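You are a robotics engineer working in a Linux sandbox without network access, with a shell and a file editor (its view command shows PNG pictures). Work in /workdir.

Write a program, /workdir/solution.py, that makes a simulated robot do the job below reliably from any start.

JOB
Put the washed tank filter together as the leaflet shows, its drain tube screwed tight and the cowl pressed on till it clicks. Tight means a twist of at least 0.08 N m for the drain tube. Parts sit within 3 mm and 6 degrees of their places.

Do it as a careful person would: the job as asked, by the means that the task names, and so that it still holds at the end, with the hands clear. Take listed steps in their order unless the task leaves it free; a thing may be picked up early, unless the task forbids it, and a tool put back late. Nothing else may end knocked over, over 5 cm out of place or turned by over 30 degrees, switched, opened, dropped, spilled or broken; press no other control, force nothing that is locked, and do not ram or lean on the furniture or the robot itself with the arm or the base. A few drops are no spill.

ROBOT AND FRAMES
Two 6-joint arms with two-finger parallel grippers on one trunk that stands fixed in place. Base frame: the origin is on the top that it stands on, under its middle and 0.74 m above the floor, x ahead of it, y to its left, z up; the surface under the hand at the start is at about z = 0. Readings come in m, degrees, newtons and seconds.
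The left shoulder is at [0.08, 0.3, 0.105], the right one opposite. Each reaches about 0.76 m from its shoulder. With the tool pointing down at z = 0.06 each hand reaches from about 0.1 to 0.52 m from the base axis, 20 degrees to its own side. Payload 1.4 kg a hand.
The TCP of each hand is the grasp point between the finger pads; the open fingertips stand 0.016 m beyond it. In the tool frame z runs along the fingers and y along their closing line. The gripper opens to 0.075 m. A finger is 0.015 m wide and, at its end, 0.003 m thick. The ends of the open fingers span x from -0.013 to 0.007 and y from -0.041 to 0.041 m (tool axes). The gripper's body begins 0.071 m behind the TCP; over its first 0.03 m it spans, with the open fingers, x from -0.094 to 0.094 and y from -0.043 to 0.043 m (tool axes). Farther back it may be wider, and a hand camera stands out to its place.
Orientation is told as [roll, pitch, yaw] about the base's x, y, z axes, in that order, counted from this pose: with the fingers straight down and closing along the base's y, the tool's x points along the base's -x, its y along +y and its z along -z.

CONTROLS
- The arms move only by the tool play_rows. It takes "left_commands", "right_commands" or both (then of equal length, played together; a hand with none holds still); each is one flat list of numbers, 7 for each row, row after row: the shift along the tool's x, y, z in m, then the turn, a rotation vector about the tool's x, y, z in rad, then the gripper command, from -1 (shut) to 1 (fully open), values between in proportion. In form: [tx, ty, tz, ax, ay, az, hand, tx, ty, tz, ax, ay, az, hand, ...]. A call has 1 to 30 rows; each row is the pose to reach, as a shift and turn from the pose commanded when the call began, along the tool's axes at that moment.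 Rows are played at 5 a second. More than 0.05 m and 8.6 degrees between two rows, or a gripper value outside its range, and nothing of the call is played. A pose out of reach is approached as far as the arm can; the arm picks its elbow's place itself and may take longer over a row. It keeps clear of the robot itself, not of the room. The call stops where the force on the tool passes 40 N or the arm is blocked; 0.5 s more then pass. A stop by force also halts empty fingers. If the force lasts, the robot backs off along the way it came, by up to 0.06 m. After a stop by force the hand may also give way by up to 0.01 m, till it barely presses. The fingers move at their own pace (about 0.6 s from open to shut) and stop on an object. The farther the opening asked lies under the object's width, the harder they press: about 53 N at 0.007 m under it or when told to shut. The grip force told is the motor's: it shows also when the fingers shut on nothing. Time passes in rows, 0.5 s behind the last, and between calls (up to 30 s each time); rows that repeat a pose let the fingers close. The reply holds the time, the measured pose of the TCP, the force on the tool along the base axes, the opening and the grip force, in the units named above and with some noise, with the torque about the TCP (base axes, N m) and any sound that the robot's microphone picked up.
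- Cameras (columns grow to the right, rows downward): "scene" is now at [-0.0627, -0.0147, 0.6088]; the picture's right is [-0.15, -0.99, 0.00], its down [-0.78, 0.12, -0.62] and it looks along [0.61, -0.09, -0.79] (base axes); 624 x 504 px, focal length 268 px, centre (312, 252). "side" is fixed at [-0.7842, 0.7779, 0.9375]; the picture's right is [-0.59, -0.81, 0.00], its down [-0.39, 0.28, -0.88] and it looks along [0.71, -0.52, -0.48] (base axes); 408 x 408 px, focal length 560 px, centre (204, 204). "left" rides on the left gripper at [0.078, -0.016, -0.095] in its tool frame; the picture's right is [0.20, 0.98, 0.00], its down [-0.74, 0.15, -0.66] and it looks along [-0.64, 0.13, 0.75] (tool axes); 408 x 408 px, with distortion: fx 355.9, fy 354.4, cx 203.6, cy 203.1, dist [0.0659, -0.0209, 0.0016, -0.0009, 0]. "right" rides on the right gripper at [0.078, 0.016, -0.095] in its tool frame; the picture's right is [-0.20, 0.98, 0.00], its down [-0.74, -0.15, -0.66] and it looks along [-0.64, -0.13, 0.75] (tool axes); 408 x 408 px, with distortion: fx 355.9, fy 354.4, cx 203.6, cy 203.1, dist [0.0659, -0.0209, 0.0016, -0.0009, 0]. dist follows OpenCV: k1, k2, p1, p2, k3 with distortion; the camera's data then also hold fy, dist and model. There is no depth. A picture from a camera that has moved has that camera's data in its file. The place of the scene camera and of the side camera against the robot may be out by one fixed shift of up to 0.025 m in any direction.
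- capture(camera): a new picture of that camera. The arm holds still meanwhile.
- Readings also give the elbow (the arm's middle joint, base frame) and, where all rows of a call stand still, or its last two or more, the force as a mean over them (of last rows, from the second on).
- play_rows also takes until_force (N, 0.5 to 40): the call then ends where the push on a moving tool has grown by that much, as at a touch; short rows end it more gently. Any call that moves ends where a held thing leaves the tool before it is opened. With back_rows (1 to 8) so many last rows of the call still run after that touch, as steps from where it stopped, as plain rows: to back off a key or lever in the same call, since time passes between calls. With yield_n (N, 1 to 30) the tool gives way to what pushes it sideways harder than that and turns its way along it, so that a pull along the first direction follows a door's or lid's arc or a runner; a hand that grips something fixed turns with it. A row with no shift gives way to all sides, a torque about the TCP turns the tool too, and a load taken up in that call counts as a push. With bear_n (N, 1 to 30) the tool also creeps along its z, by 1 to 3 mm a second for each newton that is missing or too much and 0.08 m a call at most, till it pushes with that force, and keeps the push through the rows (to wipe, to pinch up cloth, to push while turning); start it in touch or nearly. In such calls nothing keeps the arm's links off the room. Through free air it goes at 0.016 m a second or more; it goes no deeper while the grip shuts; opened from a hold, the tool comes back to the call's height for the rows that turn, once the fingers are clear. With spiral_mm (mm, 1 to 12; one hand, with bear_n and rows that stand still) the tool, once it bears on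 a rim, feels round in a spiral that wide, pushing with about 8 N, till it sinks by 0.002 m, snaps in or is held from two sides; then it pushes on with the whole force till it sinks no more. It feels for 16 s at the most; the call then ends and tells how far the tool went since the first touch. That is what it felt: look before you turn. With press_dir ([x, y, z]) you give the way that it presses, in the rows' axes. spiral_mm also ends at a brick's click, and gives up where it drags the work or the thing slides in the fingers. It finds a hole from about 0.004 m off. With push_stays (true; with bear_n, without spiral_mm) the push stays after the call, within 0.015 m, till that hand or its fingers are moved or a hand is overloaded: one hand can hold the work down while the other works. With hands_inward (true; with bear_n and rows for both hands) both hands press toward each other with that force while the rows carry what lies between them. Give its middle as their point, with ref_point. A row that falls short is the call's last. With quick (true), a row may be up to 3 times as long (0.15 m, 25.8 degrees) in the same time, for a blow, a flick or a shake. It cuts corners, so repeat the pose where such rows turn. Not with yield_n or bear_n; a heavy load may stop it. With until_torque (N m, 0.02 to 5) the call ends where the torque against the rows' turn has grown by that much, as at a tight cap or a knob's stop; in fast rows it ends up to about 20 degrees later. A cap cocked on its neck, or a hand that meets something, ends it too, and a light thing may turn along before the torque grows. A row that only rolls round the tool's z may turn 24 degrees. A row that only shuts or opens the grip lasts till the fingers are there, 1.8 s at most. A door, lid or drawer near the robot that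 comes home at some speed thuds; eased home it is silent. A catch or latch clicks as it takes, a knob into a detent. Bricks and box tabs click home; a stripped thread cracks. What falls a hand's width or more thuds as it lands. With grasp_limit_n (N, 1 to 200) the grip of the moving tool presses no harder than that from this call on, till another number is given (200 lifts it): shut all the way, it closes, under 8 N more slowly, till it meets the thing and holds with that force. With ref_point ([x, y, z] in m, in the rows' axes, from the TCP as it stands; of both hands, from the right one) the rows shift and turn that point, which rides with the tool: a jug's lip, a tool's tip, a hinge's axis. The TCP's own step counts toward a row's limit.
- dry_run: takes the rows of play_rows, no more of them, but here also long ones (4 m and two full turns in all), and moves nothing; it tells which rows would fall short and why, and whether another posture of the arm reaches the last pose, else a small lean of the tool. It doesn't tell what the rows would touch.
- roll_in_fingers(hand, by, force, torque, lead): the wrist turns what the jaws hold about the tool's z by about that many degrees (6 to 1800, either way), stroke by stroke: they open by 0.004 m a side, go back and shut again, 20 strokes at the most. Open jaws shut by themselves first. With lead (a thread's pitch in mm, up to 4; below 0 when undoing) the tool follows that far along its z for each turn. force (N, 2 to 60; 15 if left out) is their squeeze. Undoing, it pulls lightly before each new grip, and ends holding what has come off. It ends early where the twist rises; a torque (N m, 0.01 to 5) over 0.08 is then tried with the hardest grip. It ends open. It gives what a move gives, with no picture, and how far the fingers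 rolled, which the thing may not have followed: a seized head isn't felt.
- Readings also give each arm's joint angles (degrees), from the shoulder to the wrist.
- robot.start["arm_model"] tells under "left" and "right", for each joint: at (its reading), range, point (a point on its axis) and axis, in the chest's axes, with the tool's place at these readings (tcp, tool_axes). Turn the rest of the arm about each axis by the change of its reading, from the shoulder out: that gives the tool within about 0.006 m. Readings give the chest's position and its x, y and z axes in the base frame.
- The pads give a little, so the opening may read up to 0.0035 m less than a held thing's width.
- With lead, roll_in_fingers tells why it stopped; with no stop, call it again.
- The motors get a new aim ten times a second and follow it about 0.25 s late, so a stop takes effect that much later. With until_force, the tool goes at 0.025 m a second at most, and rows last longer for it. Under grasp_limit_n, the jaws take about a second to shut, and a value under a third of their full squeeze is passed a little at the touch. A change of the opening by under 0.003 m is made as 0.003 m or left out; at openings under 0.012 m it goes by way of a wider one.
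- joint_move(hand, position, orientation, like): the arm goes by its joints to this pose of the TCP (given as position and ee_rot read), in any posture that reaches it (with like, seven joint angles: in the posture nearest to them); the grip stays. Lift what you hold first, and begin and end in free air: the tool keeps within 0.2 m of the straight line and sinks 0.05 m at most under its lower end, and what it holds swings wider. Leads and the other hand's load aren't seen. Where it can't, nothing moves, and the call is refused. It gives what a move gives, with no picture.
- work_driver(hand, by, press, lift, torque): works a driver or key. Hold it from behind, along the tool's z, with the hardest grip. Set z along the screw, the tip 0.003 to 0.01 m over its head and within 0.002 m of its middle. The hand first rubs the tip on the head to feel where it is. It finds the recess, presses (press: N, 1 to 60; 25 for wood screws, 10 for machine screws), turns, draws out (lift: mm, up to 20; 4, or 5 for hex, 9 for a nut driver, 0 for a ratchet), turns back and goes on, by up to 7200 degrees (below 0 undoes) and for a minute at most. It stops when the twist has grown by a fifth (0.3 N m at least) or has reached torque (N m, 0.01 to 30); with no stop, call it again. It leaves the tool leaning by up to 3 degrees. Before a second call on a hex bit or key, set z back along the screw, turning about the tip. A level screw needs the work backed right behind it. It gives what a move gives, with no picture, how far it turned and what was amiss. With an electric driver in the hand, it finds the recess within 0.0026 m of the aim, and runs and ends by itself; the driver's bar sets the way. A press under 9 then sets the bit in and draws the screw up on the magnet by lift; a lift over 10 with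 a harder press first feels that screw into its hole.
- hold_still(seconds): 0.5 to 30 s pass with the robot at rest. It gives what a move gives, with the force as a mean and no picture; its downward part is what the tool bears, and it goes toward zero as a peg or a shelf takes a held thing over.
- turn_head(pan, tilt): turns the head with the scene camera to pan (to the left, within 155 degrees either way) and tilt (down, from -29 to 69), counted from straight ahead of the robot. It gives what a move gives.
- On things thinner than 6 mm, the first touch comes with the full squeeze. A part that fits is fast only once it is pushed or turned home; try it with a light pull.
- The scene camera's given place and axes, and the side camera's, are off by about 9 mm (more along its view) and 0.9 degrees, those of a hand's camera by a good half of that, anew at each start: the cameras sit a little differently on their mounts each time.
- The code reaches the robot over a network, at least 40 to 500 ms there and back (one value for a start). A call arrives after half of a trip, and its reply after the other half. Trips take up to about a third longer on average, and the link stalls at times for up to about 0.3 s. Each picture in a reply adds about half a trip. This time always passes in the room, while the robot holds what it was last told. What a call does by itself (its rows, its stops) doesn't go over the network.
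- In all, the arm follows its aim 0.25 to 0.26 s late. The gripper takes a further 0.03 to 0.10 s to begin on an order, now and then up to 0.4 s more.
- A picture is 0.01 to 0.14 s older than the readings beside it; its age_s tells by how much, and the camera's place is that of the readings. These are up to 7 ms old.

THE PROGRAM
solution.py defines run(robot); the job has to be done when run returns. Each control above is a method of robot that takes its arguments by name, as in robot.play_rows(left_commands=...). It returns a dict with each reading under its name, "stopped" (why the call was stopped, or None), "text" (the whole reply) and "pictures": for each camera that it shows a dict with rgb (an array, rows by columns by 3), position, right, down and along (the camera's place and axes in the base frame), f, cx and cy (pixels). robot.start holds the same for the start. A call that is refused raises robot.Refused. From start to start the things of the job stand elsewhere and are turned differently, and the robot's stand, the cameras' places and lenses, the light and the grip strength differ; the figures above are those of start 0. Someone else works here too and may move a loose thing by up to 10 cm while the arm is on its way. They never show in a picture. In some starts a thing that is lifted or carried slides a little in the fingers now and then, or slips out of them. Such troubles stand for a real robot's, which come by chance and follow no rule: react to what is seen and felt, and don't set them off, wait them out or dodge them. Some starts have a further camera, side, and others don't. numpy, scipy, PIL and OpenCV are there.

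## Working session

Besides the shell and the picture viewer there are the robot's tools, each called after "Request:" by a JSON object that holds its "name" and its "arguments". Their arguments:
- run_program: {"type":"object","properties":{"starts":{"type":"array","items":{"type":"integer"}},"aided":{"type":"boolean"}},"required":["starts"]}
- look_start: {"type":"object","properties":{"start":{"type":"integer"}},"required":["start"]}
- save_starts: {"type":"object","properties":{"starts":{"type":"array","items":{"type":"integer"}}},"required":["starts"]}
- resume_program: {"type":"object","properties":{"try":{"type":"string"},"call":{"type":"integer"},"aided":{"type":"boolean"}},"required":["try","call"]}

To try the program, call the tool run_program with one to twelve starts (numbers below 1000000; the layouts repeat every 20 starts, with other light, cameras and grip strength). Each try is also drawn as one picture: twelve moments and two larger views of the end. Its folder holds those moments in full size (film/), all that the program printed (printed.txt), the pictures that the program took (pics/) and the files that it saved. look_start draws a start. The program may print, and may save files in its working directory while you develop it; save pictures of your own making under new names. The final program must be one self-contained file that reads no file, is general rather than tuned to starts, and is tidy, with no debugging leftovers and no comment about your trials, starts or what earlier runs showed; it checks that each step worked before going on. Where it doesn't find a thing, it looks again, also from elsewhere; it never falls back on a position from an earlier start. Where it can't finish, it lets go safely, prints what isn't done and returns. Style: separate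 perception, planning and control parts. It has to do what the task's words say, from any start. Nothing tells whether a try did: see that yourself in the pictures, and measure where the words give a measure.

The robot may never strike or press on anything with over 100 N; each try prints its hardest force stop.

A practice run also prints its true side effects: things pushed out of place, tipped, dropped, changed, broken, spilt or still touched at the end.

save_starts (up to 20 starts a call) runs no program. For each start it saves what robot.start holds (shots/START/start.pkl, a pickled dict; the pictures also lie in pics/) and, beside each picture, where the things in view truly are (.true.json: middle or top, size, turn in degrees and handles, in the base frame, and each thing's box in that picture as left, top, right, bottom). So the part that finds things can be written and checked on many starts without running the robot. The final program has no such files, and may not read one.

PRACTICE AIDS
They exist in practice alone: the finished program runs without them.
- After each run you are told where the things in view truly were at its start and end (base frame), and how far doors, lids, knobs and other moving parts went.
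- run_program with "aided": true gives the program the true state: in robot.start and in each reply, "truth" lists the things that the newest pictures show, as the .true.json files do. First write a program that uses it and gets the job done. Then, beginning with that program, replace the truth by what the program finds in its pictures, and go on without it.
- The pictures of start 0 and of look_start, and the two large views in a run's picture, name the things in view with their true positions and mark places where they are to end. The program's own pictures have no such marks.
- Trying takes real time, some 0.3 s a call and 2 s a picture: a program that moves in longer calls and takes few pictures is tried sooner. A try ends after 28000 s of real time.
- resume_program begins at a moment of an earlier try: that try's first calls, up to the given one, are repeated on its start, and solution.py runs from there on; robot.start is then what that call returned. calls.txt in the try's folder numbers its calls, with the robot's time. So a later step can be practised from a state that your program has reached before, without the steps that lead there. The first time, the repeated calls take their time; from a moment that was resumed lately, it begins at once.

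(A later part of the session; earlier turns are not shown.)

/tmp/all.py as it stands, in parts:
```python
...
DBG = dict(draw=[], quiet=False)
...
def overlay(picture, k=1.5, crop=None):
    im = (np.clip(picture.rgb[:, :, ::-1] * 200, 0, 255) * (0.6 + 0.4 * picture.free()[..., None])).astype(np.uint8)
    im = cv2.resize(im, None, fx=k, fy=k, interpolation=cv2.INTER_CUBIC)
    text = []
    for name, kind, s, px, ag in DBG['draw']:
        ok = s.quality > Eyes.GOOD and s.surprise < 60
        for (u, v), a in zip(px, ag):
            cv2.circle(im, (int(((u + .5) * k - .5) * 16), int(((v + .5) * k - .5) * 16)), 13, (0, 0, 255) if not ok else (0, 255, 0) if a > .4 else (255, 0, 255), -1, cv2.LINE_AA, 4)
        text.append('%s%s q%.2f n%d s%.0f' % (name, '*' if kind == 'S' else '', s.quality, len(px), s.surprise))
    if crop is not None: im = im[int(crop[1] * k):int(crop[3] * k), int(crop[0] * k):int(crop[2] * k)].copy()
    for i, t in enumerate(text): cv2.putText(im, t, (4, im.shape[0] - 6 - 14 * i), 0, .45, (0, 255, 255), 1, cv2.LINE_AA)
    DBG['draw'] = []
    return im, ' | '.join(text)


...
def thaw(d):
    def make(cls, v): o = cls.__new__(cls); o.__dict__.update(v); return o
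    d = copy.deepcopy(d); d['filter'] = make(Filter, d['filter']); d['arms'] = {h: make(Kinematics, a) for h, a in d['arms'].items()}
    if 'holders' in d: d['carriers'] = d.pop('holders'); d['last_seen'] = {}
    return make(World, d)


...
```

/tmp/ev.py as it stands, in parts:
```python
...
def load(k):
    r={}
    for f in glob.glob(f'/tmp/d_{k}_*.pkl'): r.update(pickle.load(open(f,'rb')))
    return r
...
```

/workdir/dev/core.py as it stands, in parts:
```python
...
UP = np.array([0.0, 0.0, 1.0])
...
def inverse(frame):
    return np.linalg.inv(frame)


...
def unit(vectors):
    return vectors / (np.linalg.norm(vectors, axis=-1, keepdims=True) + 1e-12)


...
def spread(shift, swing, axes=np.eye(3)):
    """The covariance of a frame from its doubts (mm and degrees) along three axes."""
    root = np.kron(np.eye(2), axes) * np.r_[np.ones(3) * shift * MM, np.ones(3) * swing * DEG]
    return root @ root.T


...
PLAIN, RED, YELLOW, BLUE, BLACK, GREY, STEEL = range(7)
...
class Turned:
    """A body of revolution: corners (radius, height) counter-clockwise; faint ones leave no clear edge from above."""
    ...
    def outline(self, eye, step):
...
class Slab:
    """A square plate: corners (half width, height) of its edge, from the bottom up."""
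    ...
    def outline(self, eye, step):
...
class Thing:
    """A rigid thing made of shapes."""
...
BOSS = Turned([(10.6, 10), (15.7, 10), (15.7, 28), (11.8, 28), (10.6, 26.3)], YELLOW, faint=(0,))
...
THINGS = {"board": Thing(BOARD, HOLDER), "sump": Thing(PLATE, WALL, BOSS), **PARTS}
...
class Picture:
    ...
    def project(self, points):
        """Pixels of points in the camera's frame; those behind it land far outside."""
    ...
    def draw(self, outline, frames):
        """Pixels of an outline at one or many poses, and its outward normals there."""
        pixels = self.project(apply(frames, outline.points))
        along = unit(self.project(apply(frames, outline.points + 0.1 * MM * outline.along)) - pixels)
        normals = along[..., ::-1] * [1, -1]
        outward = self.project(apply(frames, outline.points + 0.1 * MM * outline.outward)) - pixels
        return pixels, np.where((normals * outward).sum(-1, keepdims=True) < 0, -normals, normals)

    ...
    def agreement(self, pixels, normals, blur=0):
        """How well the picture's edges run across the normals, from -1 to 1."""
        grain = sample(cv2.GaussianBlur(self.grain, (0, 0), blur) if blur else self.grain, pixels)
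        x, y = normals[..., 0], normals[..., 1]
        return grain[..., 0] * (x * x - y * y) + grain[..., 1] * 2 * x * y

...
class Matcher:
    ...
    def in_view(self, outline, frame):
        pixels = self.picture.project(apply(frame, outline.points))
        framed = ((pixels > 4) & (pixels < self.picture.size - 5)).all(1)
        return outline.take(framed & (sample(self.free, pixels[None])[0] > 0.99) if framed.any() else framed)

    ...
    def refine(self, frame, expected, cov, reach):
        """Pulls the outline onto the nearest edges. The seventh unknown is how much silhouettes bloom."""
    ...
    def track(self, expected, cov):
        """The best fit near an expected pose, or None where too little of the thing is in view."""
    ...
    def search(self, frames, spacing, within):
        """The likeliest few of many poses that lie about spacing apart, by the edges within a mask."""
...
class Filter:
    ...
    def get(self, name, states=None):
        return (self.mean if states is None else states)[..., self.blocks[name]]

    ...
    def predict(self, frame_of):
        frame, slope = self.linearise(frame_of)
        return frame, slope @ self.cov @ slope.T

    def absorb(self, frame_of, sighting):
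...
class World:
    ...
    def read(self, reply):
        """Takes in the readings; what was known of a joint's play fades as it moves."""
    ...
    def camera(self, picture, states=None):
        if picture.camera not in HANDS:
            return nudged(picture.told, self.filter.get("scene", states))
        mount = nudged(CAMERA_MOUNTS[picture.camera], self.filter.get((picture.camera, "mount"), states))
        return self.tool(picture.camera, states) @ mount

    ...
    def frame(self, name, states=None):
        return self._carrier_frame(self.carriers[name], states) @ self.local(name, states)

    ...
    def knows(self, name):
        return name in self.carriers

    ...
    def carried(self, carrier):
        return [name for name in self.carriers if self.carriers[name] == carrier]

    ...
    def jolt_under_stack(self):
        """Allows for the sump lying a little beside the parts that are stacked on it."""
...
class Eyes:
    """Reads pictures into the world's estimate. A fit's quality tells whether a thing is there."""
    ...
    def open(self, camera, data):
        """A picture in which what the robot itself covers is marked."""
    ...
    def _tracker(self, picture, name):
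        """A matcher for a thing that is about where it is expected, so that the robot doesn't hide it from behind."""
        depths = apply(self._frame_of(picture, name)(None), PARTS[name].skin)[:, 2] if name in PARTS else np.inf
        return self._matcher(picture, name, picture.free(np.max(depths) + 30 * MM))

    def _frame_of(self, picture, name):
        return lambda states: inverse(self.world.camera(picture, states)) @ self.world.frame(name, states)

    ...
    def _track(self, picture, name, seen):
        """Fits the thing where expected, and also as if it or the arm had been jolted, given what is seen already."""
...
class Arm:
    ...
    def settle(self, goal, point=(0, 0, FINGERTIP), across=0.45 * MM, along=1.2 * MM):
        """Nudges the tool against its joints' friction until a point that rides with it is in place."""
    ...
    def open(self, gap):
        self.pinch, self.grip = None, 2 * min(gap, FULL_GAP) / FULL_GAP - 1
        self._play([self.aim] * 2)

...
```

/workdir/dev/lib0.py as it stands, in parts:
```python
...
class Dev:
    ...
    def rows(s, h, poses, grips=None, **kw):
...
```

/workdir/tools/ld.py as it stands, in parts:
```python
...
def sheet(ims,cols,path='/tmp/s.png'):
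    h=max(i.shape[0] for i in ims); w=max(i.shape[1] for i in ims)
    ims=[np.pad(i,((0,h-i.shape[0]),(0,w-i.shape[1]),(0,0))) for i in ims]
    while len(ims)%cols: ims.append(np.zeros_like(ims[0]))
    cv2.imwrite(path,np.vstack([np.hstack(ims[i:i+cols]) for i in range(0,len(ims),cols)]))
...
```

View /tmp/s.png

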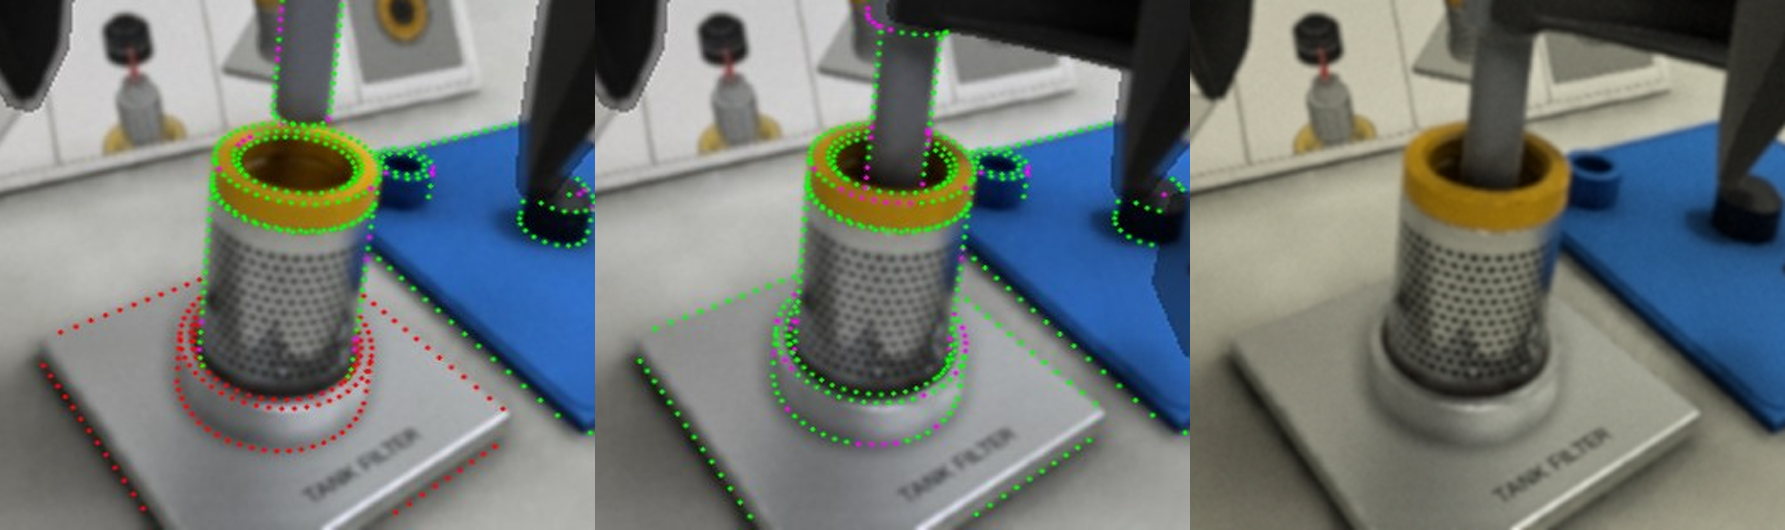

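```bash
cd /workdir && cat tools/t_sump.py; cat tools/t_look.py; cat tools/ld.py | head -40
```

```text
# t_sump.py VARIANT... : how often a widely doubted sump is fitted off its place
exec(open('/workdir/tools/ld.py').read())
import sys
DBG['mute']=True
class Creased(Slab):
    def outline(self,eye,step):
        pieces,run=[Slab.outline(self,eye,step)],np.arange(5*MM-self.half,self.half-5*MM,self.every*step)
        for side in about(2,np.arange(4)*90*DEG):
            if np.arctan2(eye@side[:,0]-self.half,eye[2])>self.least*DEG:
                pieces.append(Outline.of(side@[self.crease[0]*MM,0,self.crease[1]*MM]+np.outer(run,side[:,1]),side[:,1],unit(side@[1,0,1.]),False,self.tint))
        return Outline.joined(pieces)
def variant(v):
    if v=='A': return THINGS['sump']
    a=list(map(float,v.split(','))); s=Creased(PLATE.corners/MM); s.crease=a[:2]; s.least=a[2]; s.every=a[3]
    return Thing(s,WALL,BOSS)
views=pickle.load(open('/workdir/dev/sump.pkl','rb'))
res={v:[] for v in sys.argv[1:]}
for run,n,d,cam,pic in views:
    w=thaw(d); e=Eyes(w); p=e.open(cam,pic); fo=e._frame_of(p,'sump'); ex,cov=w.filter.predict(fo); C=w.camera(p); S=np.kron(np.eye(2),inverse(C)[:3,:3])
    m=e._tracker(p,'sump'); wide=cov+S@spread([5,5,.2],[.1,.1,2])@S.T
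    for v in res:
        m.thing=variant(v); calm=m.track(ex,cov)
        if not calm: continue
        rng=np.random.default_rng(n); offs=[]; qs=[]
        for k in range(3):
            s=m.track(shifted(ex,inverse(C)[:3,:3]@np.r_[rng.normal(0,3*MM,2)*(k>0),0]),wide)
            if s: offs.append(((C@s.frame)-(C@ex))[:2,3]*1e3); qs.append(s.quality)
        eye=unit((C-w.frame('sump'))[:2,3])
        res[v].append((run,n,cam=='scene',len(w.carried('sump')),calm.quality,calm.count,np.linalg.norm(offs,axis=1),np.array(offs)@eye,qs))
for v,r in res.items():
    pickle.dump(r,open(f'/tmp/sump_{v}.pkl','wb'))
    for tag,f in (('scene',lambda x:x[2]),('hand bare',lambda x:not x[2] and x[3]==0),('hand stacked',lambda x:not x[2] and x[3]>0)):
        g=[x for x in r if f(x)]; o=np.concatenate([x[6] for x in g]); b=np.concatenate([x[7] for x in g]); q=np.array([x[4] for x in g])
        print(f'{v:16s}{tag:13s} n{len(g)} q med {np.median(q):.2f} p10 {np.percentile(q,10):.2f} <=.4 {np.mean(q<=.4):.2f} | off med {np.median(o):.2f} p90 {np.percentile(o,90):.2f} >2.5 {np.mean(o>2.5):.3f} | towards eye {np.median(b):.2f}',flush=True)
# t_look.py run:n...  replay Scout.look with the present code
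exec(open('/workdir/tools/ld.py').read())
import sys,glob,os
os.chdir('/tmp')
class R:
    def capture(s,camera): return dict(pictures={camera:s.pic})
for spec in sys.argv[1:]:
    run,n=spec.split(':'); d,cam,pic=pickle.load(open(glob.glob(f'/workdir/runs/{run}*/w{int(n):03d}.pkl')[0],'rb'))
    w=thaw(d); r=R(); r.pic=pic; LOG['pic']=pic; LOG['n']=int(n); s=Scout(r,w,{}); s._read(cam)
import os
exec(compile(open('/workdir/dev/core.py').read()+open('/workdir/dev/hooks.py').read(),'/tmp/all.py','exec'))
open('/tmp/all.py','w').write(open('/workdir/dev/core.py').read()+open('/workdir/dev/hooks.py').read())
def sheet(ims,cols,path='/tmp/s.png'):
    h=max(i.shape[0] for i in ims); w=max(i.shape[1] for i in ims)
    ims=[np.pad(i,((0,h-i.shape[0]),(0,w-i.shape[1]),(0,0))) for i in ims]
    while len(ims)%cols: ims.append(np.zeros_like(ims[0]))
    cv2.imwrite(path,np.vstack([np.hstack(ims[i:i+cols]) for i in range(0,len(ims),cols)]))
def plot(x,y,title='',c=None,size=(260,240),line=False):
    x,y=np.asarray(x,float),np.asarray(y,float); W,H=size; im=np.full((H,W,3),255,np.uint8)
    lo=np.array([x.min(),y.min()]); hi=np.array([x.max(),y.max()]); pad=(hi-lo)*.06+1e-9; lo-=pad; hi+=pad
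    P=lambda a,b:(int(30+(a-lo[0])/(hi[0]-lo[0])*(W-34)),int(H-16-(b-lo[1])/(hi[1]-lo[1])*(H-32)))
    for k in (0,1):
        s=10**np.floor(np.log10((hi[k]-lo[k])/2.5)); s*=max(m for m in (1,2,5) if s*m<=(hi[k]-lo[k])/2.5)
        for v in np.arange(np.ceil(lo[k]/s)*s,hi[k],s):
            a,b=(P(v,lo[1]),P(v,hi[1])) if k==0 else (P(lo[0],v),P(hi[0],v))
            cv2.line(im,a,b,(120,)*3 if abs(v)<s/9 else (220,)*3); cv2.putText(im,'%.3g'%(round(v/s)*s),(a[0]-8,H-4) if k==0 else (0,a[1]+3),0,.33,(0,0,0),1,cv2.LINE_AA)
    for i in range(len(x)):
        col=(0,0,0) if c is None else [(255,0,0),(0,160,0),(0,0,255),(200,0,200),(0,160,200)][int(c[i])%5]
        cv2.circle(im,P(x[i],y[i]),2,col,-1,cv2.LINE_AA)
        if line and i: cv2.line(im,P(x[i-1],y[i-1]),P(x[i],y[i]),(150,)*3)
    cv2.putText(im,title,(34,12),0,.42,(0,0,200),1,cv2.LINE_AA); return im
```

```bash
cd /workdir && cat > tools/t_plate.py <<'E'
# t_plate.py VARIANT... : quality of free fits of the sump for variants top,chamfer_top,half,chamfer_bottom,wall_foot
exec(open('/workdir/tools/ld.py').read())
import sys
DBG['mute']=True
def variant(v):
    top,ct,half,cb,foot=map(float,v.split(','))
    return Thing(Slab([(half-cb/2,0),(half,cb+1e-3),(half,top-ct-1e-3),(half-ct,top)]),Turned([(30.7,foot),(36,foot),(36,28),(32.1,28),(30.7,25.5)],faint=(0,)),
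                 Turned([(10.6,foot),(15.7,foot),(15.7,28),(11.8,28),(10.6,26.3)],YELLOW,faint=(0,)))
views=[v for v in pickle.load(open('/workdir/dev/sump.pkl','rb')) if v[3]!='scene']
res={v:[] for v in sys.argv[1:]}
for run,n,d,cam,pic in views[::int(os.environ.get('K',1))]:
    w=thaw(d); e=Eyes(w); p=e.open(cam,pic); fo=e._frame_of(p,'sump'); ex,cov=w.filter.predict(fo); C=w.camera(p); S=np.kron(np.eye(2),inverse(C)[:3,:3])
    m=e._tracker(p,'sump'); wide=cov+S@spread([1.5,1.5,1.5],[.3,.3,1])@S.T; out={}
    for v in res:
        m.thing=variant(v); s=m.track(ex,wide)
        if s and s.count>120: out[v]=(len(w.carried('sump')),s.quality,*(((C@s.frame)-(C@ex))[:3,3]*1e3@np.c_[np.r_[unit((C-w.frame('sump'))[:2,3]),0],UP]))
    if len(out)==len(res):
        for v in res: res[v].append(out[v])
for v,r in res.items():
    r=np.array(r)
    print(f'{v:18s}',' | '.join(f'n{f.sum()} q {r[f,1].mean():.3f} p10 {np.percentile(r[f,1],10):.2f} to eye {np.median(r[f,2]):+.2f} up {np.median(r[f,3]):+.2f}' for f in (r[:,0]==0,r[:,0]>0)),flush=True)
E
python -c "
import pickle;v=pickle.load(open('dev/sump.pkl','rb'));print(len(v),sum(x[3]!='scene' for x in v))"
time (OMP_NUM_THREADS=1 K=2 python tools/t_plate.py 10,1,65,1,10 11,1,65,1,11 12,1,65,1,12 13,1,65,1,13 12,2,65,1,12 12,1,65,1,10 10,1,65,1,12)
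```

```text
296 234
10,1,65,1,10       n30 q 0.586 p10 0.52 to eye +0.01 up +0.10 | n55 q 0.602 p10 0.52 to eye +0.01 up +0.11
11,1,65,1,11       n30 q 0.623 p10 0.58 to eye +0.10 up -0.10 | n55 q 0.611 p10 0.52 to eye -0.07 up -0.22
12,1,65,1,12       n30 q 0.630 p10 0.56 to eye -0.06 up -0.51 | n55 q 0.624 p10 0.54 to eye -0.02 up -0.46
13,1,65,1,13       n30 q 0.573 p10 0.51 to eye -0.16 up -1.16 | n55 q 0.606 p10 0.53 to eye +0.03 up -0.58
12,2,65,1,12       n30 q 0.665 p10 0.60 to eye +0.15 up +0.11 | n55 q 0.623 p10 0.53 to eye -0.02 up -0.17
12,1,65,1,10       n30 q 0.596 p10 0.54 to eye -0.32 up -0.72 | n55 q 0.622 p10 0.54 to eye -0.08 up -0.50
10,1,65,1,12       n30 q 0.645 p10 0.57 to eye +0.02 up +0.20 | n55 q 0.613 p10 0.51 to eye -0.10 up +0.26
real	1m11.716s
user	1m10.701s
sys	0m0.218s
```

```bash
cd /workdir && cat > tools/t_plate2.py <<'E'
# coordinate search over the sump's sizes, by the quality of free fits
exec(open('/workdir/tools/ld.py').read())
import sys
DBG['mute']=True
P=dict(top=12,ct=2,half=65,hb=64.5,zb=0,foot=12,wo=36,wt=28,wi=30.7,wc=32.1,bo=15.7,bc=11.8)
def variant(top,ct,half,hb,zb,foot,wo,wt,wi,wc,bo,bc):
    return Thing(Slab([(hb,zb),(half,zb+1),(half,top-ct),(half-ct,top)]),Turned([(wi,foot),(wo,foot),(wo,wt),(wc,wt),(wi,25.5)],faint=(0,)),
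                 Turned([(10.6,foot),(bo,foot),(bo,28),(bc,28),(10.6,26.3)],YELLOW,faint=(0,)))
views=[v for v in pickle.load(open('/workdir/dev/sump.pkl','rb')) if v[3]!='scene']
cases=[]
for run,n,d,cam,pic in views[int(sys.argv[1])::2]:
    w=thaw(d); e=Eyes(w); p=e.open(cam,pic); ex,cov=w.filter.predict(e._frame_of(p,'sump')); C=w.camera(p); S=np.kron(np.eye(2),inverse(C)[:3,:3])
    m=e._tracker(p,'sump'); wide=cov+S@spread([1.5,1.5,1.5],[.3,.3,1])@S.T; m.thing=variant(**P); s=m.track(ex,wide)
    if s and s.count>120: cases.append((m,s.frame,ex,wide,len(w.carried('sump'))>0))
def score(P):
    t=variant(**P); q=[]
    for m,f,ex,wide,st in cases:
        m.thing=t; s=m.refine(f,ex,wide,3); q.append(s.quality if s else 0)
    q=np.array(q); st=np.array([c[4] for c in cases]); return q[~st].mean(),q[st].mean()
print(len(cases),score(P))
for k,ds in dict(ct=(-1,-.5,.5,1),half=(-.6,-.3,.3,.6),hb=(-1.5,-.7,.5),zb=(.6,1.2,2),foot=(-1,-.5,.5,1,1.5),wo=(-.4,-.2,.2,.4),wt=(-.6,-.3,.3),wi=(-.4,.4),wc=(-.4,.4),bo=(-.3,.3),bc=(-.3,.3)).items():
    print(k,' '.join('%g:%.3f/%.3f'%(P[k]+d,*score({**P,k:P[k]+d})) for d in ds),flush=True)
E
(OMP_NUM_THREADS=1 python tools/t_plate2.py 0 > /tmp/p0.txt &  OMP_NUM_THREADS=1 python tools/t_plate2.py 1 > /tmp/p1.txt; wait); cat /tmp/p0.txt /tmp/p1.txt
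```

```text
87 (np.float64(0.6641318923143423), np.float64(0.6225387122264907))
ct 1:0.612/0.616 1.5:0.649/0.620 2.5:0.654/0.618 3:0.647/0.611
half 64.4:0.623/0.619 64.7:0.640/0.628 65.3:0.654/0.609 65.6:0.610/0.599
hb 63:0.660/0.613 63.8:0.663/0.613 65:0.665/0.624
zb 0.6:0.659/0.609 1.2:0.657/0.590 2:0.662/0.586
foot 11:0.615/0.612 11.5:0.635/0.616 12.5:0.679/0.623 13:0.674/0.620 13.5:0.651/0.612
wo 35.6:0.647/0.615 35.8:0.672/0.620 36.2:0.635/0.620 36.4:0.593/0.615
wt 27.4:0.654/0.620 27.7:0.661/0.624 28.3:0.656/0.620
wi 30.3:0.679/0.628 31.1:0.677/0.630
wc 31.7:0.643/0.622 32.5:0.651/0.619
bo 15.4:0.663/0.622 16:0.654/0.622
bc 11.5:0.660/0.623 12.1:0.664/0.623
88 (np.float64(0.65515634275592), np.float64(0.6293837881633012))
ct 1:0.620/0.613 1.5:0.648/0.625 2.5:0.642/0.629 3:0.633/0.626
half 64.4:0.615/0.627 64.7:0.636/0.636 65.3:0.654/0.621 65.6:0.619/0.609
hb 63:0.655/0.619 63.8:0.655/0.619 65:0.656/0.635
zb 0.6:0.653/0.614 1.2:0.653/0.592 2:0.660/0.600
foot 11:0.608/0.616 11.5:0.628/0.621 12.5:0.669/0.635 13:0.659/0.631 13.5:0.628/0.627
wo 35.6:0.643/0.623 35.8:0.667/0.630 36.2:0.625/0.624 36.4:0.583/0.615
wt 27.4:0.645/0.628 27.7:0.654/0.631 28.3:0.642/0.627
wi 30.3:0.661/0.636 31.1:0.670/0.633
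wc 31.7:0.632/0.627 32.5:0.634/0.625
bo 15.4:0.652/0.628 16:0.647/0.627
bc 11.5:0.652/0.628 12.1:0.655/0.630
```

```bash
cd /workdir && cat > tools/jumps.py <<'E'
# jumps.py RUN... : mesh/basket on sump before and after each refit of the sump under a stack
import re,glob,sys,numpy as np
for r in sys.argv[1:]:
  for d in sorted(glob.glob(f'/workdir/runs/{r}_*')):
    last={}; pend=None; step=''
    for l in open(d+'/trace.txt'):
        if l.startswith('=='): step=' '.join(l.split()[2:4])
        m=re.match(r'\s+(mesh|basket) on sump \[(.*?)\]',l)
        if m:
            v=np.array(m[2].split(),float)
            if pend and m[1] in pend[1] and 'in hand' not in l:
                print(pend[0],m[1],pend[1][m[1]],'->',v,'%+.1f'%(np.hypot(*v[:2])-np.hypot(*pend[1][m[1]][:2]))); pend=None
            if 'in hand' not in l: last[m[1]]=v
        m=re.search(r'#(\d+) look (\w+).*sump!\((.*?)\) q(\S+)',l)
        if m and last: pend=(f"{d.split('/')[-1]}:{m[1]} {m[2]} {step:14s} q{m[3]}->{m[4]}",dict(last))
E
python tools/jumps.py 039 040 041 045 049
```

```text
039_start132:268 left screw_tube (581s) q0.22->0.62 basket [-2.14  0.46 53.  ] -> [-0.68  0.23 53.04] -1.5
039_start133:225 left screw_tube (442s) q0.38->0.75 basket [-1.75 -0.77 53.49] -> [ 0.33 -0.39 53.33] -1.4
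039_start145:205 left screw_tube (406s) q0.26->0.65 basket [-1.49  0.45 52.35] -> [ 1.16  0.34 52.29] -0.3
040_start138:70 scene put seal       q0.27->0.57 mesh [12.15 -5.35 28.09] -> [12.32 -9.42 24.23] +2.2
040_start138:1011 left recover (1978s) q0.35->0.59 basket [ 0.2   0.75 57.44] -> [1.210e+00 5.000e-02 5.401e+01] +0.4
040_start138:1128 left screw_tube (2113s) q0.40->0.70 basket [-1.97  2.33 52.32] -> [ 1.08  0.51 52.42] -1.9
040_start148:298 left screw_tube (625s) q0.35->0.73 basket [-1.000e-02 -5.000e-01  5.161e+01] -> [4.80e-01 5.00e-02 5.16e+01] -0.0
040_start159:228 right enter tube     q0.36->0.58 basket [-0.55  0.61 52.76] -> [ 0.59  3.05 51.24] +2.3
040_start160:240 right enter tube     q0.31->0.51 basket [ 1.16  0.09 51.9 ] -> [-0.76  2.04 51.94] +1.0
040_start160:313 left screw_tube (572s) q0.36->0.69 basket [-0.77  0.8  52.03] -> [8.600e-01 2.000e-02 5.204e+01] -0.3
041_start138:241 left screw_tube (422s) q0.38->0.62 basket [-0.79  0.64 51.88] -> [-0.1   0.5  51.88] -0.5
041_start152:243 left screw_tube (509s) q0.36->0.61 basket [-0.5   0.81 51.95] -> [ 0.49  0.99 51.98] +0.2
041_start181:333 left screw_tube (743s) q0.34->0.60 basket [-0.4  -0.92 51.62] -> [-0.66 -0.15 51.71] -0.3
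041_start187:186 right put tube       q0.33->0.54 basket [ 0.41  1.34 50.65] -> [ 1.83  2.93 50.94] +2.1
041_start189:193 right enter tube     q0.32->0.55 basket [-2.18  1.13 52.22] -> [-3.59  2.9  52.33] +2.2
041_start189:238 left screw_tube (502s) q0.37->0.74 basket [-0.67  1.58 52.62] -> [ 1.110e+00 -1.000e-02  5.258e+01] -0.6
041_start199:238 left enter tube     q0.39->0.60 basket [-0.84  1.78 51.69] -> [-1.83 -0.16 51.78] -0.1
045_start192:190 right enter tube     q0.39->0.61 basket [-1.42 -0.39 51.75] -> [ 0.24  1.81 51.77] +0.4
045_start193:159 left put basket     q0.32->0.72 mesh [-0.87 -0.75 20.84] -> [-0.79  0.18 23.81] -0.3
045_start198:198 left enter tube     q0.26->0.49 basket [ 1.77  0.13 51.64] -> [ 0.12 -0.13 51.62] -1.6
045_start207:140 right enter basket   q0.37->0.57 mesh [-1.29  0.34 22.3 ] -> [-0.19  0.   22.42] -1.1
045_start207:146 left enter basket   q0.23->0.64 mesh [-0.76 -0.09 22.43] -> [-1.44  0.85 23.85] +0.9
045_start210:179 scene put basket     q0.34->0.55 mesh [-1.4   0.19 19.7 ] -> [-1.44 -2.37 18.93] +1.4
045_start213:138 right fit tube       q0.29->0.73 basket [-1.57  0.44 53.66] -> [-0.95 -0.83 51.44] -0.4
045_start213:158 left put tube       q0.32->0.53 basket [-0.95 -0.83 51.44] -> [-2.94 -3.03 52.6 ] +3.0
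049_start340:285 left screw_tube (684s) q0.32->0.55 basket [-0.53 -1.4  51.84] -> [ 0.44  1.34 51.89] -0.1
049_start347:140 right fit tube       q0.38->0.73 mesh [ 0.22 -0.27 21.48] -> [ 0.83  0.3  21.11] +0.5
049_start347:161 left enter tube     q0.33->0.53 basket [-0.31  2.28 51.67] -> [-2.120e+00 -1.000e-02  5.184e+01] -0.2
049_start356:174 left enter tube     q0.35->0.56 basket [-2.700e-01 -5.000e-02  5.192e+01] -> [-2.07  1.11 51.92] +2.1
049_start356:270 left recover (700s) q0.24->0.53 basket [-0.59  2.69 52.9 ] -> [ 1.41  0.34 52.26] -1.3
049_start356:280 left enter tube     q0.30->0.53 basket [ 1.55  0.29 52.27] -> [-0.27  1.72 52.27] +0.2
049_start356:374 left recover (968s) q0.26->0.56 basket [-1.26  4.42 56.66] -> [ 0.21 -0.9  52.45] -3.7
049_start356:408 left enter tube     q0.33->0.56 basket [ 0.42 -1.33 52.45] -> [-1.76  0.39 52.48] +0.4
049_start356:574 left put tube       q0.33->0.55 basket [-0.18 -0.61 52.34] -> [-1.85  0.49 52.28] +1.3
```

```bash
cd /workdir && cat > tools/t_under.py <<'E'
# t_under.py VARIANT... : where a freely fitted sump comes to lie under the stack, in views of an empty hand
exec(open('/workdir/tools/ld.py').read())
import sys,glob,re
DBG['mute']=True
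def variant(v):
    if v=='old': return Thing(Slab([(64.5,0),(65,1),(65,9),(64,10)]),Turned([(30.7,10),(36,10),(36,28),(32.1,28),(30.7,25.5)],faint=(0,)),BOSS)
    top,ct,half,hb,foot,wo=map(float,v.split(','))
    return Thing(Slab([(hb,0),(half,1),(half,top-ct),(half-ct,top)]),Turned([(30.7,foot),(wo,foot),(wo,28),(32.1,28),(30.7,25.5)],faint=(0,)),BOSS)
if not os.path.exists('/workdir/dev/under.pkl'):
    views=[]
    for d in sorted(glob.glob('/workdir/runs/04[0159]_*')):
        seen=set(); step=''
        for l in open(d+'/trace.txt'):
            if l.startswith('=='): step=' '.join(l.split()[2:4])
            m=re.search(r'#(\d+) look (left|right).*sump\S* q\S+ n(\d+)',l)
            key=step.split()[0] if 'screw' in step else 'tube' if step in('put tube','enter tube') else None
            if m and int(m[3])>100 and key and (key,m[2]) not in seen:
                seen.add((key,m[2])); views.append((d.split('/')[-1],int(m[1]),key,*pickle.load(open(d+'/w%03d.pkl'%int(m[1]),'rb'))))
    pickle.dump(views,open('/workdir/dev/under.pkl','wb'))
views=pickle.load(open('/workdir/dev/under.pkl','rb'))
for v in sys.argv[1:]:
    THINGS['sump']=variant(v); rows=[]
    for run,n,key,d,cam,pic in views:
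        w=thaw(d); e=Eyes(w); p=e.open(cam,pic); seen=set()
        if not (w.knows('basket') and w.knows('mesh')): continue
        for name in ('board','basket','mesh'): e._track(p,name,{'basket'} if name=='mesh' else set())
        w.jolt_under_stack(); fo=e._frame_of(p,'sump'); s=e._tracker(p,'sump').track(*w.filter.predict(fo))
        if not s: continue
        w.filter.absorb(fo,s); eye=unit((w.camera(p)-w.frame('sump'))[:2,3]); off=((w.frame('basket')+w.frame('mesh'))/2-w.frame('sump'))[:2,3]*1e3
        rows.append((key=='tube',s.quality,off@eye,np.cross(np.r_[eye,0],np.r_[off,0])[2]))
    r=np.array(rows)
    print(f'{v:24s}',' | '.join(f'n{f.sum()} q {r[f,1].mean():.3f} to eye {r[f,2].mean():+.2f}±{r[f,2].std():.2f} side {r[f,3].mean():+.2f}±{r[f,3].std():.2f} >2mm {np.mean(np.hypot(r[f,2],r[f,3])>2):.2f}' for f in (r[:,0]>0,r[:,0]==0)),flush=True)
E
OMP_NUM_THREADS=1 python tools/t_under.py old; (OMP_NUM_THREADS=1 python tools/t_under.py 12,2,65,65,12.4,35.8 12,1,65,65,12.4,35.8 12,2,65,64,12.4,35.8 & OMP_NUM_THREADS=1 python tools/t_under.py 12,1.5,65,65,12,35.9 12,1.5,64.7,64.7,12.4,35.8 12,2,65,65.6,12.4,35.8; wait)
```

```text
old                      n45 q 0.557 to eye +0.62±1.81 side -0.18±1.38 >2mm 0.49 | n30 q 0.690 to eye +0.41±0.53 side -0.22±0.43 >2mm 0.00
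12,1.5,65,65,12,35.9     n45 q 0.597 to eye +0.23±1.58 side +0.34±1.30 >2mm 0.31 | n30 q 0.594 to eye +0.35±1.51 side +0.54±1.40 >2mm 0.20
12,2,65,65,12.4,35.8     n45 q 0.598 to eye +0.53±1.90 side +0.47±1.50 >2mm 0.47 | n30 q 0.611 to eye +0.08±1.00 side +0.02±0.99 >2mm 0.07
12,1.5,64.7,64.7,12.4,35.8 n45 q 0.602 to eye +0.47±1.79 side +0.32±1.41 >2mm 0.42 | n30 q 0.634 to eye +0.14±1.14 side -0.16±0.88 >2mm 0.07
12,1,65,65,12.4,35.8     n45 q 0.592 to eye +0.08±1.50 side +0.38±1.27 >2mm 0.33 | n30 q 0.555 to eye +0.56±1.53 side +0.91±1.51 >2mm 0.33
12,2,65,65.6,12.4,35.8   n45 q 0.590 to eye +0.39±1.64 side +0.17±0.97 >2mm 0.31 | n30 q 0.619 to eye -0.15±0.63 side -0.23±0.46 >2mm 0.00
12,2,65,64,12.4,35.8     n45 q 0.583 to eye +0.64±1.75 side +0.47±1.39 >2mm 0.47 | n30 q 0.611 to eye +0.08±1.00 side +0.02±0.99 >2mm 0.07
```

```bash
cd /workdir && cat > tools/boss.py <<'E'
# boss.py RUN... : offers needed at the boss against the stack's estimated offset before the tube touched it
import re,glob,sys,numpy as np
rows=[]
for r in sys.argv[1:]:
  for d in sorted(glob.glob(f'/workdir/runs/{r}_*')):
    last={}; k=None; cur=None; jump=False; kind=''
    for l in open(d+'/trace.txt'):
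        m=re.match(r'GRASP tube (\w+) (\w+).*tilt (\d+)',l)
        if m: kind=m[1][:2]+' '+m[2][0]+m[3]
        m=re.match(r'\s+(mesh|basket) on sump \[(.*?)\]',l)
        if m and 'in hand' not in l: last[m[1]]=np.array(m[2].split(),float)[:2]
        if 'sump!' in l and k is not None and k<2: jump=True
        if l.startswith('=='):
            cur=None
            if ' put tube' in l: k=0; jump=False; snap=None; att=False; n0=l.split()[1]
            elif ' enter tube' in l:
                k+=1
                if k==2: cur=[d.split('/')[-1]+n0,kind,snap,jump,0]; rows.append(cur)
            else: k=None
        elif k==1 and ' settle(' in l and snap is None: snap=dict(last)
        elif cur is not None and ' settle(' in l: cur[-1]+=.5
for n,kind,s,j,c in sorted(rows,key=lambda x:x[-1]):
    if c>1.5 or np.hypot(*s['basket'])>2: print(f"{n:18s}{kind:8s} offers {c:g} basket {s['basket']} {np.hypot(*s['basket']):.1f} mesh {s['mesh']} {'JUMP' if j else ''}")
for lo,hi in((0,1),(1,1.5),(1.5,2),(2,9)):
    for kd in('ly','up'):
        g=[x[-1] for x in rows if lo<=np.hypot(*x[2]['basket'])<hi and x[1][:2]==kd and x[-1]]; print(lo,hi,kd,len(g),'first',sum(c<=1 for c in g),'six',sum(c>=6 for c in g))
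E
python tools/boss.py 036 037 038 039 040 041 045 049
```

```text
036_start110#151  up l32   offers 1 basket [-2.28  0.47] 2.3 mesh [-2.67  1.21] 
037_start104#170  up l32   offers 1 basket [-2.66  0.8 ] 2.8 mesh [-2.96  0.61] 
037_start112#189  ly l60   offers 1 basket [-0.69  2.02] 2.1 mesh [-1.6   2.17] 
037_start116#259  ly r90   offers 1 basket [-3.53 -0.46] 3.6 mesh [-5.51  1.07] 
037_start116#478  ly r70   offers 1 basket [ 1.11 -1.73] 2.1 mesh [0.68 0.18] 
037_start116#532  ly r70   offers 1 basket [-1.97  1.38] 2.4 mesh [-0.96 -0.13] 
037_start127#217  ly r80   offers 1 basket [-1.76 -0.99] 2.0 mesh [-0.76 -0.43] 
038_start130#157  up l32   offers 1 basket [-3.14  1.71] 3.6 mesh [-3.   -0.38] 
038_start159#189  ly r60   offers 1 basket [-1.39  1.48] 2.0 mesh [-0.94  1.15] 
039_start132#210  ly l70   offers 1 basket [-2.82  0.93] 3.0 mesh [-2.02  1.02] 
039_start133#166  ly r90   offers 1 basket [-2.29 -0.72] 2.4 mesh [-1.56 -0.56] 
039_start138#227  ly r60   offers 1 basket [-2.26  0.39] 2.3 mesh [-0.22  0.55] 
039_start84#156   up l32   offers 1 basket [-2.26 -0.22] 2.3 mesh [-1.62  0.72] 
041_start152#190  ly l70   offers 1 basket [-2.17  0.96] 2.4 mesh [-1.58  0.41] 
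041_start187#180  ly l80   offers 1 basket [1.8  2.96] 3.5 mesh [2.   1.69] JUMP
041_start189#184  up l22   offers 1 basket [-3.48  2.75] 4.4 mesh [-3.07  2.71] JUMP
041_start193#247  ly r90   offers 1 basket [ 1.4  -1.81] 2.3 mesh [-4.24  0.68] 
041_start193#344  ly r90   offers 1 basket [-1.67  1.56] 2.3 mesh [-1.27  0.42] 
045_start181#191  ly r60   offers 1 basket [-2.39  0.17] 2.4 mesh [-2.48  0.48] 
045_start201#232  ly r90   offers 1 basket [-0.99 -2.12] 2.3 mesh [-0.78 -1.15] 
045_start207#191  ly r70   offers 1 basket [-0.89  2.81] 2.9 mesh [-0.27  1.14] 
045_start210#251  up l32   offers 1 basket [-0.3  -3.47] 3.5 mesh [-1.45 -3.32] 
049_start346#146  up l32   offers 1 basket [-2.08  0.86] 2.3 mesh [-1.46 -0.02] 
049_start353#151  ly r90   offers 1 basket [-2.03 -0.8 ] 2.2 mesh [-1.5  -0.62] 
037_start121#173  ly r90   offers 2 basket [-1.96  1.32] 2.4 mesh [-1.83  0.36] 
038_start133#376  ly r80   offers 2 basket [-1.69 -0.25] 1.7 mesh [-3.6   1.36] 
040_start169#155  up l22   offers 2 basket [-1.1   0.24] 1.1 mesh [-1.14  0.47] 
041_start148#181  up l22   offers 2 basket [-1.02  1.  ] 1.4 mesh [-0.55 -0.04] 
049_start340#224  up l32   offers 2 basket [-1.46 -1.32] 2.0 mesh [-2.43 -0.62] 
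045_start201#185  ly r90   offers 2.5 basket [-1.25  1.1 ] 1.7 mesh [-1.11 -0.12] 
038_start141#155  ly r90   offers 3 basket [-2.49  0.54] 2.5 mesh [-1.71  0.33] 
039_start148#170  up l22   offers 3 basket [-2.09  2.07] 2.9 mesh [-2.39  1.8 ] 
040_start138#909  ly r90   offers 3 basket [-1.19 -0.39] 1.3 mesh [-2.63 -0.32] 
040_start148#159  up l22   offers 3 basket [-2.37  0.76] 2.5 mesh [-3.46  0.88] 
040_start161#176  ly r70   offers 3 basket [1.16 0.23] 1.2 mesh [-0.04 -0.09] 
041_start193#159  ly r90   offers 3 basket [-0.55 -0.81] 1.0 mesh [-0.46  0.08] 
041_start199#209  ly r60   offers 4 basket [-0.94  1.42] 1.7 mesh [0.84 0.98] 
049_start347#151  ly r90   offers 5 basket [-2.12 -0.01] 2.1 mesh [-1.25  0.3 ] JUMP
037_start116#161  ly r90   offers 6 basket [-1.57  0.8 ] 1.8 mesh [-1.02  0.07] 
038_start133#263  ly r80   offers 6 basket [-4.97 -1.46] 5.2 mesh [-3.51 -1.7 ] 
040_start138#793  ly r90   offers 6 basket [-2.37 -0.52] 2.4 mesh [-1.82 -0.36] 
045_start213#151  ly r90   offers 6 basket [-3.17 -2.97] 4.3 mesh [-2.08 -3.19] JUMP
049_start356#165  ly r90   offers 6 basket [-2.07  1.11] 2.3 mesh [-2.2   0.96] JUMP
049_start356#270  ly r90   offers 6 basket [-0.27  1.72] 1.7 mesh [-2.59  1.85] JUMP
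049_start356#399  ly r80   offers 6 basket [-1.76  0.39] 1.8 mesh [-5.2  2.6] JUMP
049_start356#567  ly r80   offers 6 basket [-1.88  0.65] 2.0 mesh [-6.12  2.95] JUMP
0 1 ly 12 first 11 six 0
0 1 up 14 first 14 six 0
1 1.5 ly 13 first 11 six 0
1 1.5 up 11 first 9 six 0
1.5 2 ly 17 first 10 six 4
1.5 2 up 12 first 11 six 0
2 9 ly 24 first 17 six 4
2 9 up 9 first 7 six 0
```

```bash
cd /workdir && cat > tools/v_plate.py <<'E'
exec(open('/workdir/tools/ld.py').read())
import sys
DBG['mute']=True
def variant(v):
    if v=='old': return Thing(Slab([(64.5,0),(65,1),(65,9),(64,10)]),Turned([(30.7,10),(36,10),(36,28),(32.1,28),(30.7,25.5)],faint=(0,)),BOSS)
    top,ct,half,hb,foot,wo=map(float,v.split(','))
    return Thing(Slab([(hb,0),(half,1),(half,top-ct),(half-ct,top)]),Turned([(30.7,foot),(wo,foot),(wo,28),(32.1,28),(30.7,25.5)],faint=(0,)),BOSS)
views=[v for v in pickle.load(open('/workdir/dev/under.pkl','rb')) if v[2]==sys.argv[1]]
ims=[]
for run,n,key,d,cam,pic in [views[int(i)] for i in sys.argv[2].split(',')]:
    for v in [None]+sys.argv[3:]:
        w=thaw(d); e=Eyes(w); p=e.open(cam,pic); ex,cov=w.filter.predict(e._frame_of(p,'sump')); S=np.kron(np.eye(2),inverse(w.camera(p))[:3,:3])
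        m=e._tracker(p,'sump'); K=2.3
        im=cv2.resize(np.ascontiguousarray(pic['rgb'][...,::-1]),None,fx=K,fy=K,interpolation=cv2.INTER_CUBIC); im=np.clip(im*1.25,0,255).astype(np.uint8); tx=f'{run}:{n}'
        if v:
            m.thing=variant(v); s=m.track(ex,cov+S@spread([1.5,1.5,1.5],[.3,.3,1])@S.T)
            o=m.in_view(m.outline(s.frame,m.others),s.frame); px,nm=p.draw(o,s.frame); tx='%s q%.2f'%(v,s.quality)
            for (a,b),g in zip(px,p.agreement(px[None],nm[None])[0]): cv2.circle(im,(int(((a+.5)*K-.5)*16),int(((b+.5)*K-.5)*16)),14,(0,200,0) if g>.4 else (255,0,255),-1,cv2.LINE_AA,4)
        c=(p.project(ex[None,:3,3])[0]*K).astype(int); im=np.pad(im,((400,400),(400,400),(0,0)))[c[1]+400-200:c[1]+400+230,c[0]+400-290:c[0]+400+290][::-1,::-1].copy()
        cv2.putText(im,tx,(5,20),0,.6,(0,0,255),2); ims.append(im)
sheet(ims,len(sys.argv)-2)
E
python tools/v_plate.py screw_tube 2,11,20 old 12,2,65,65.4,12.4,35.8
```

```text
(no output)
```

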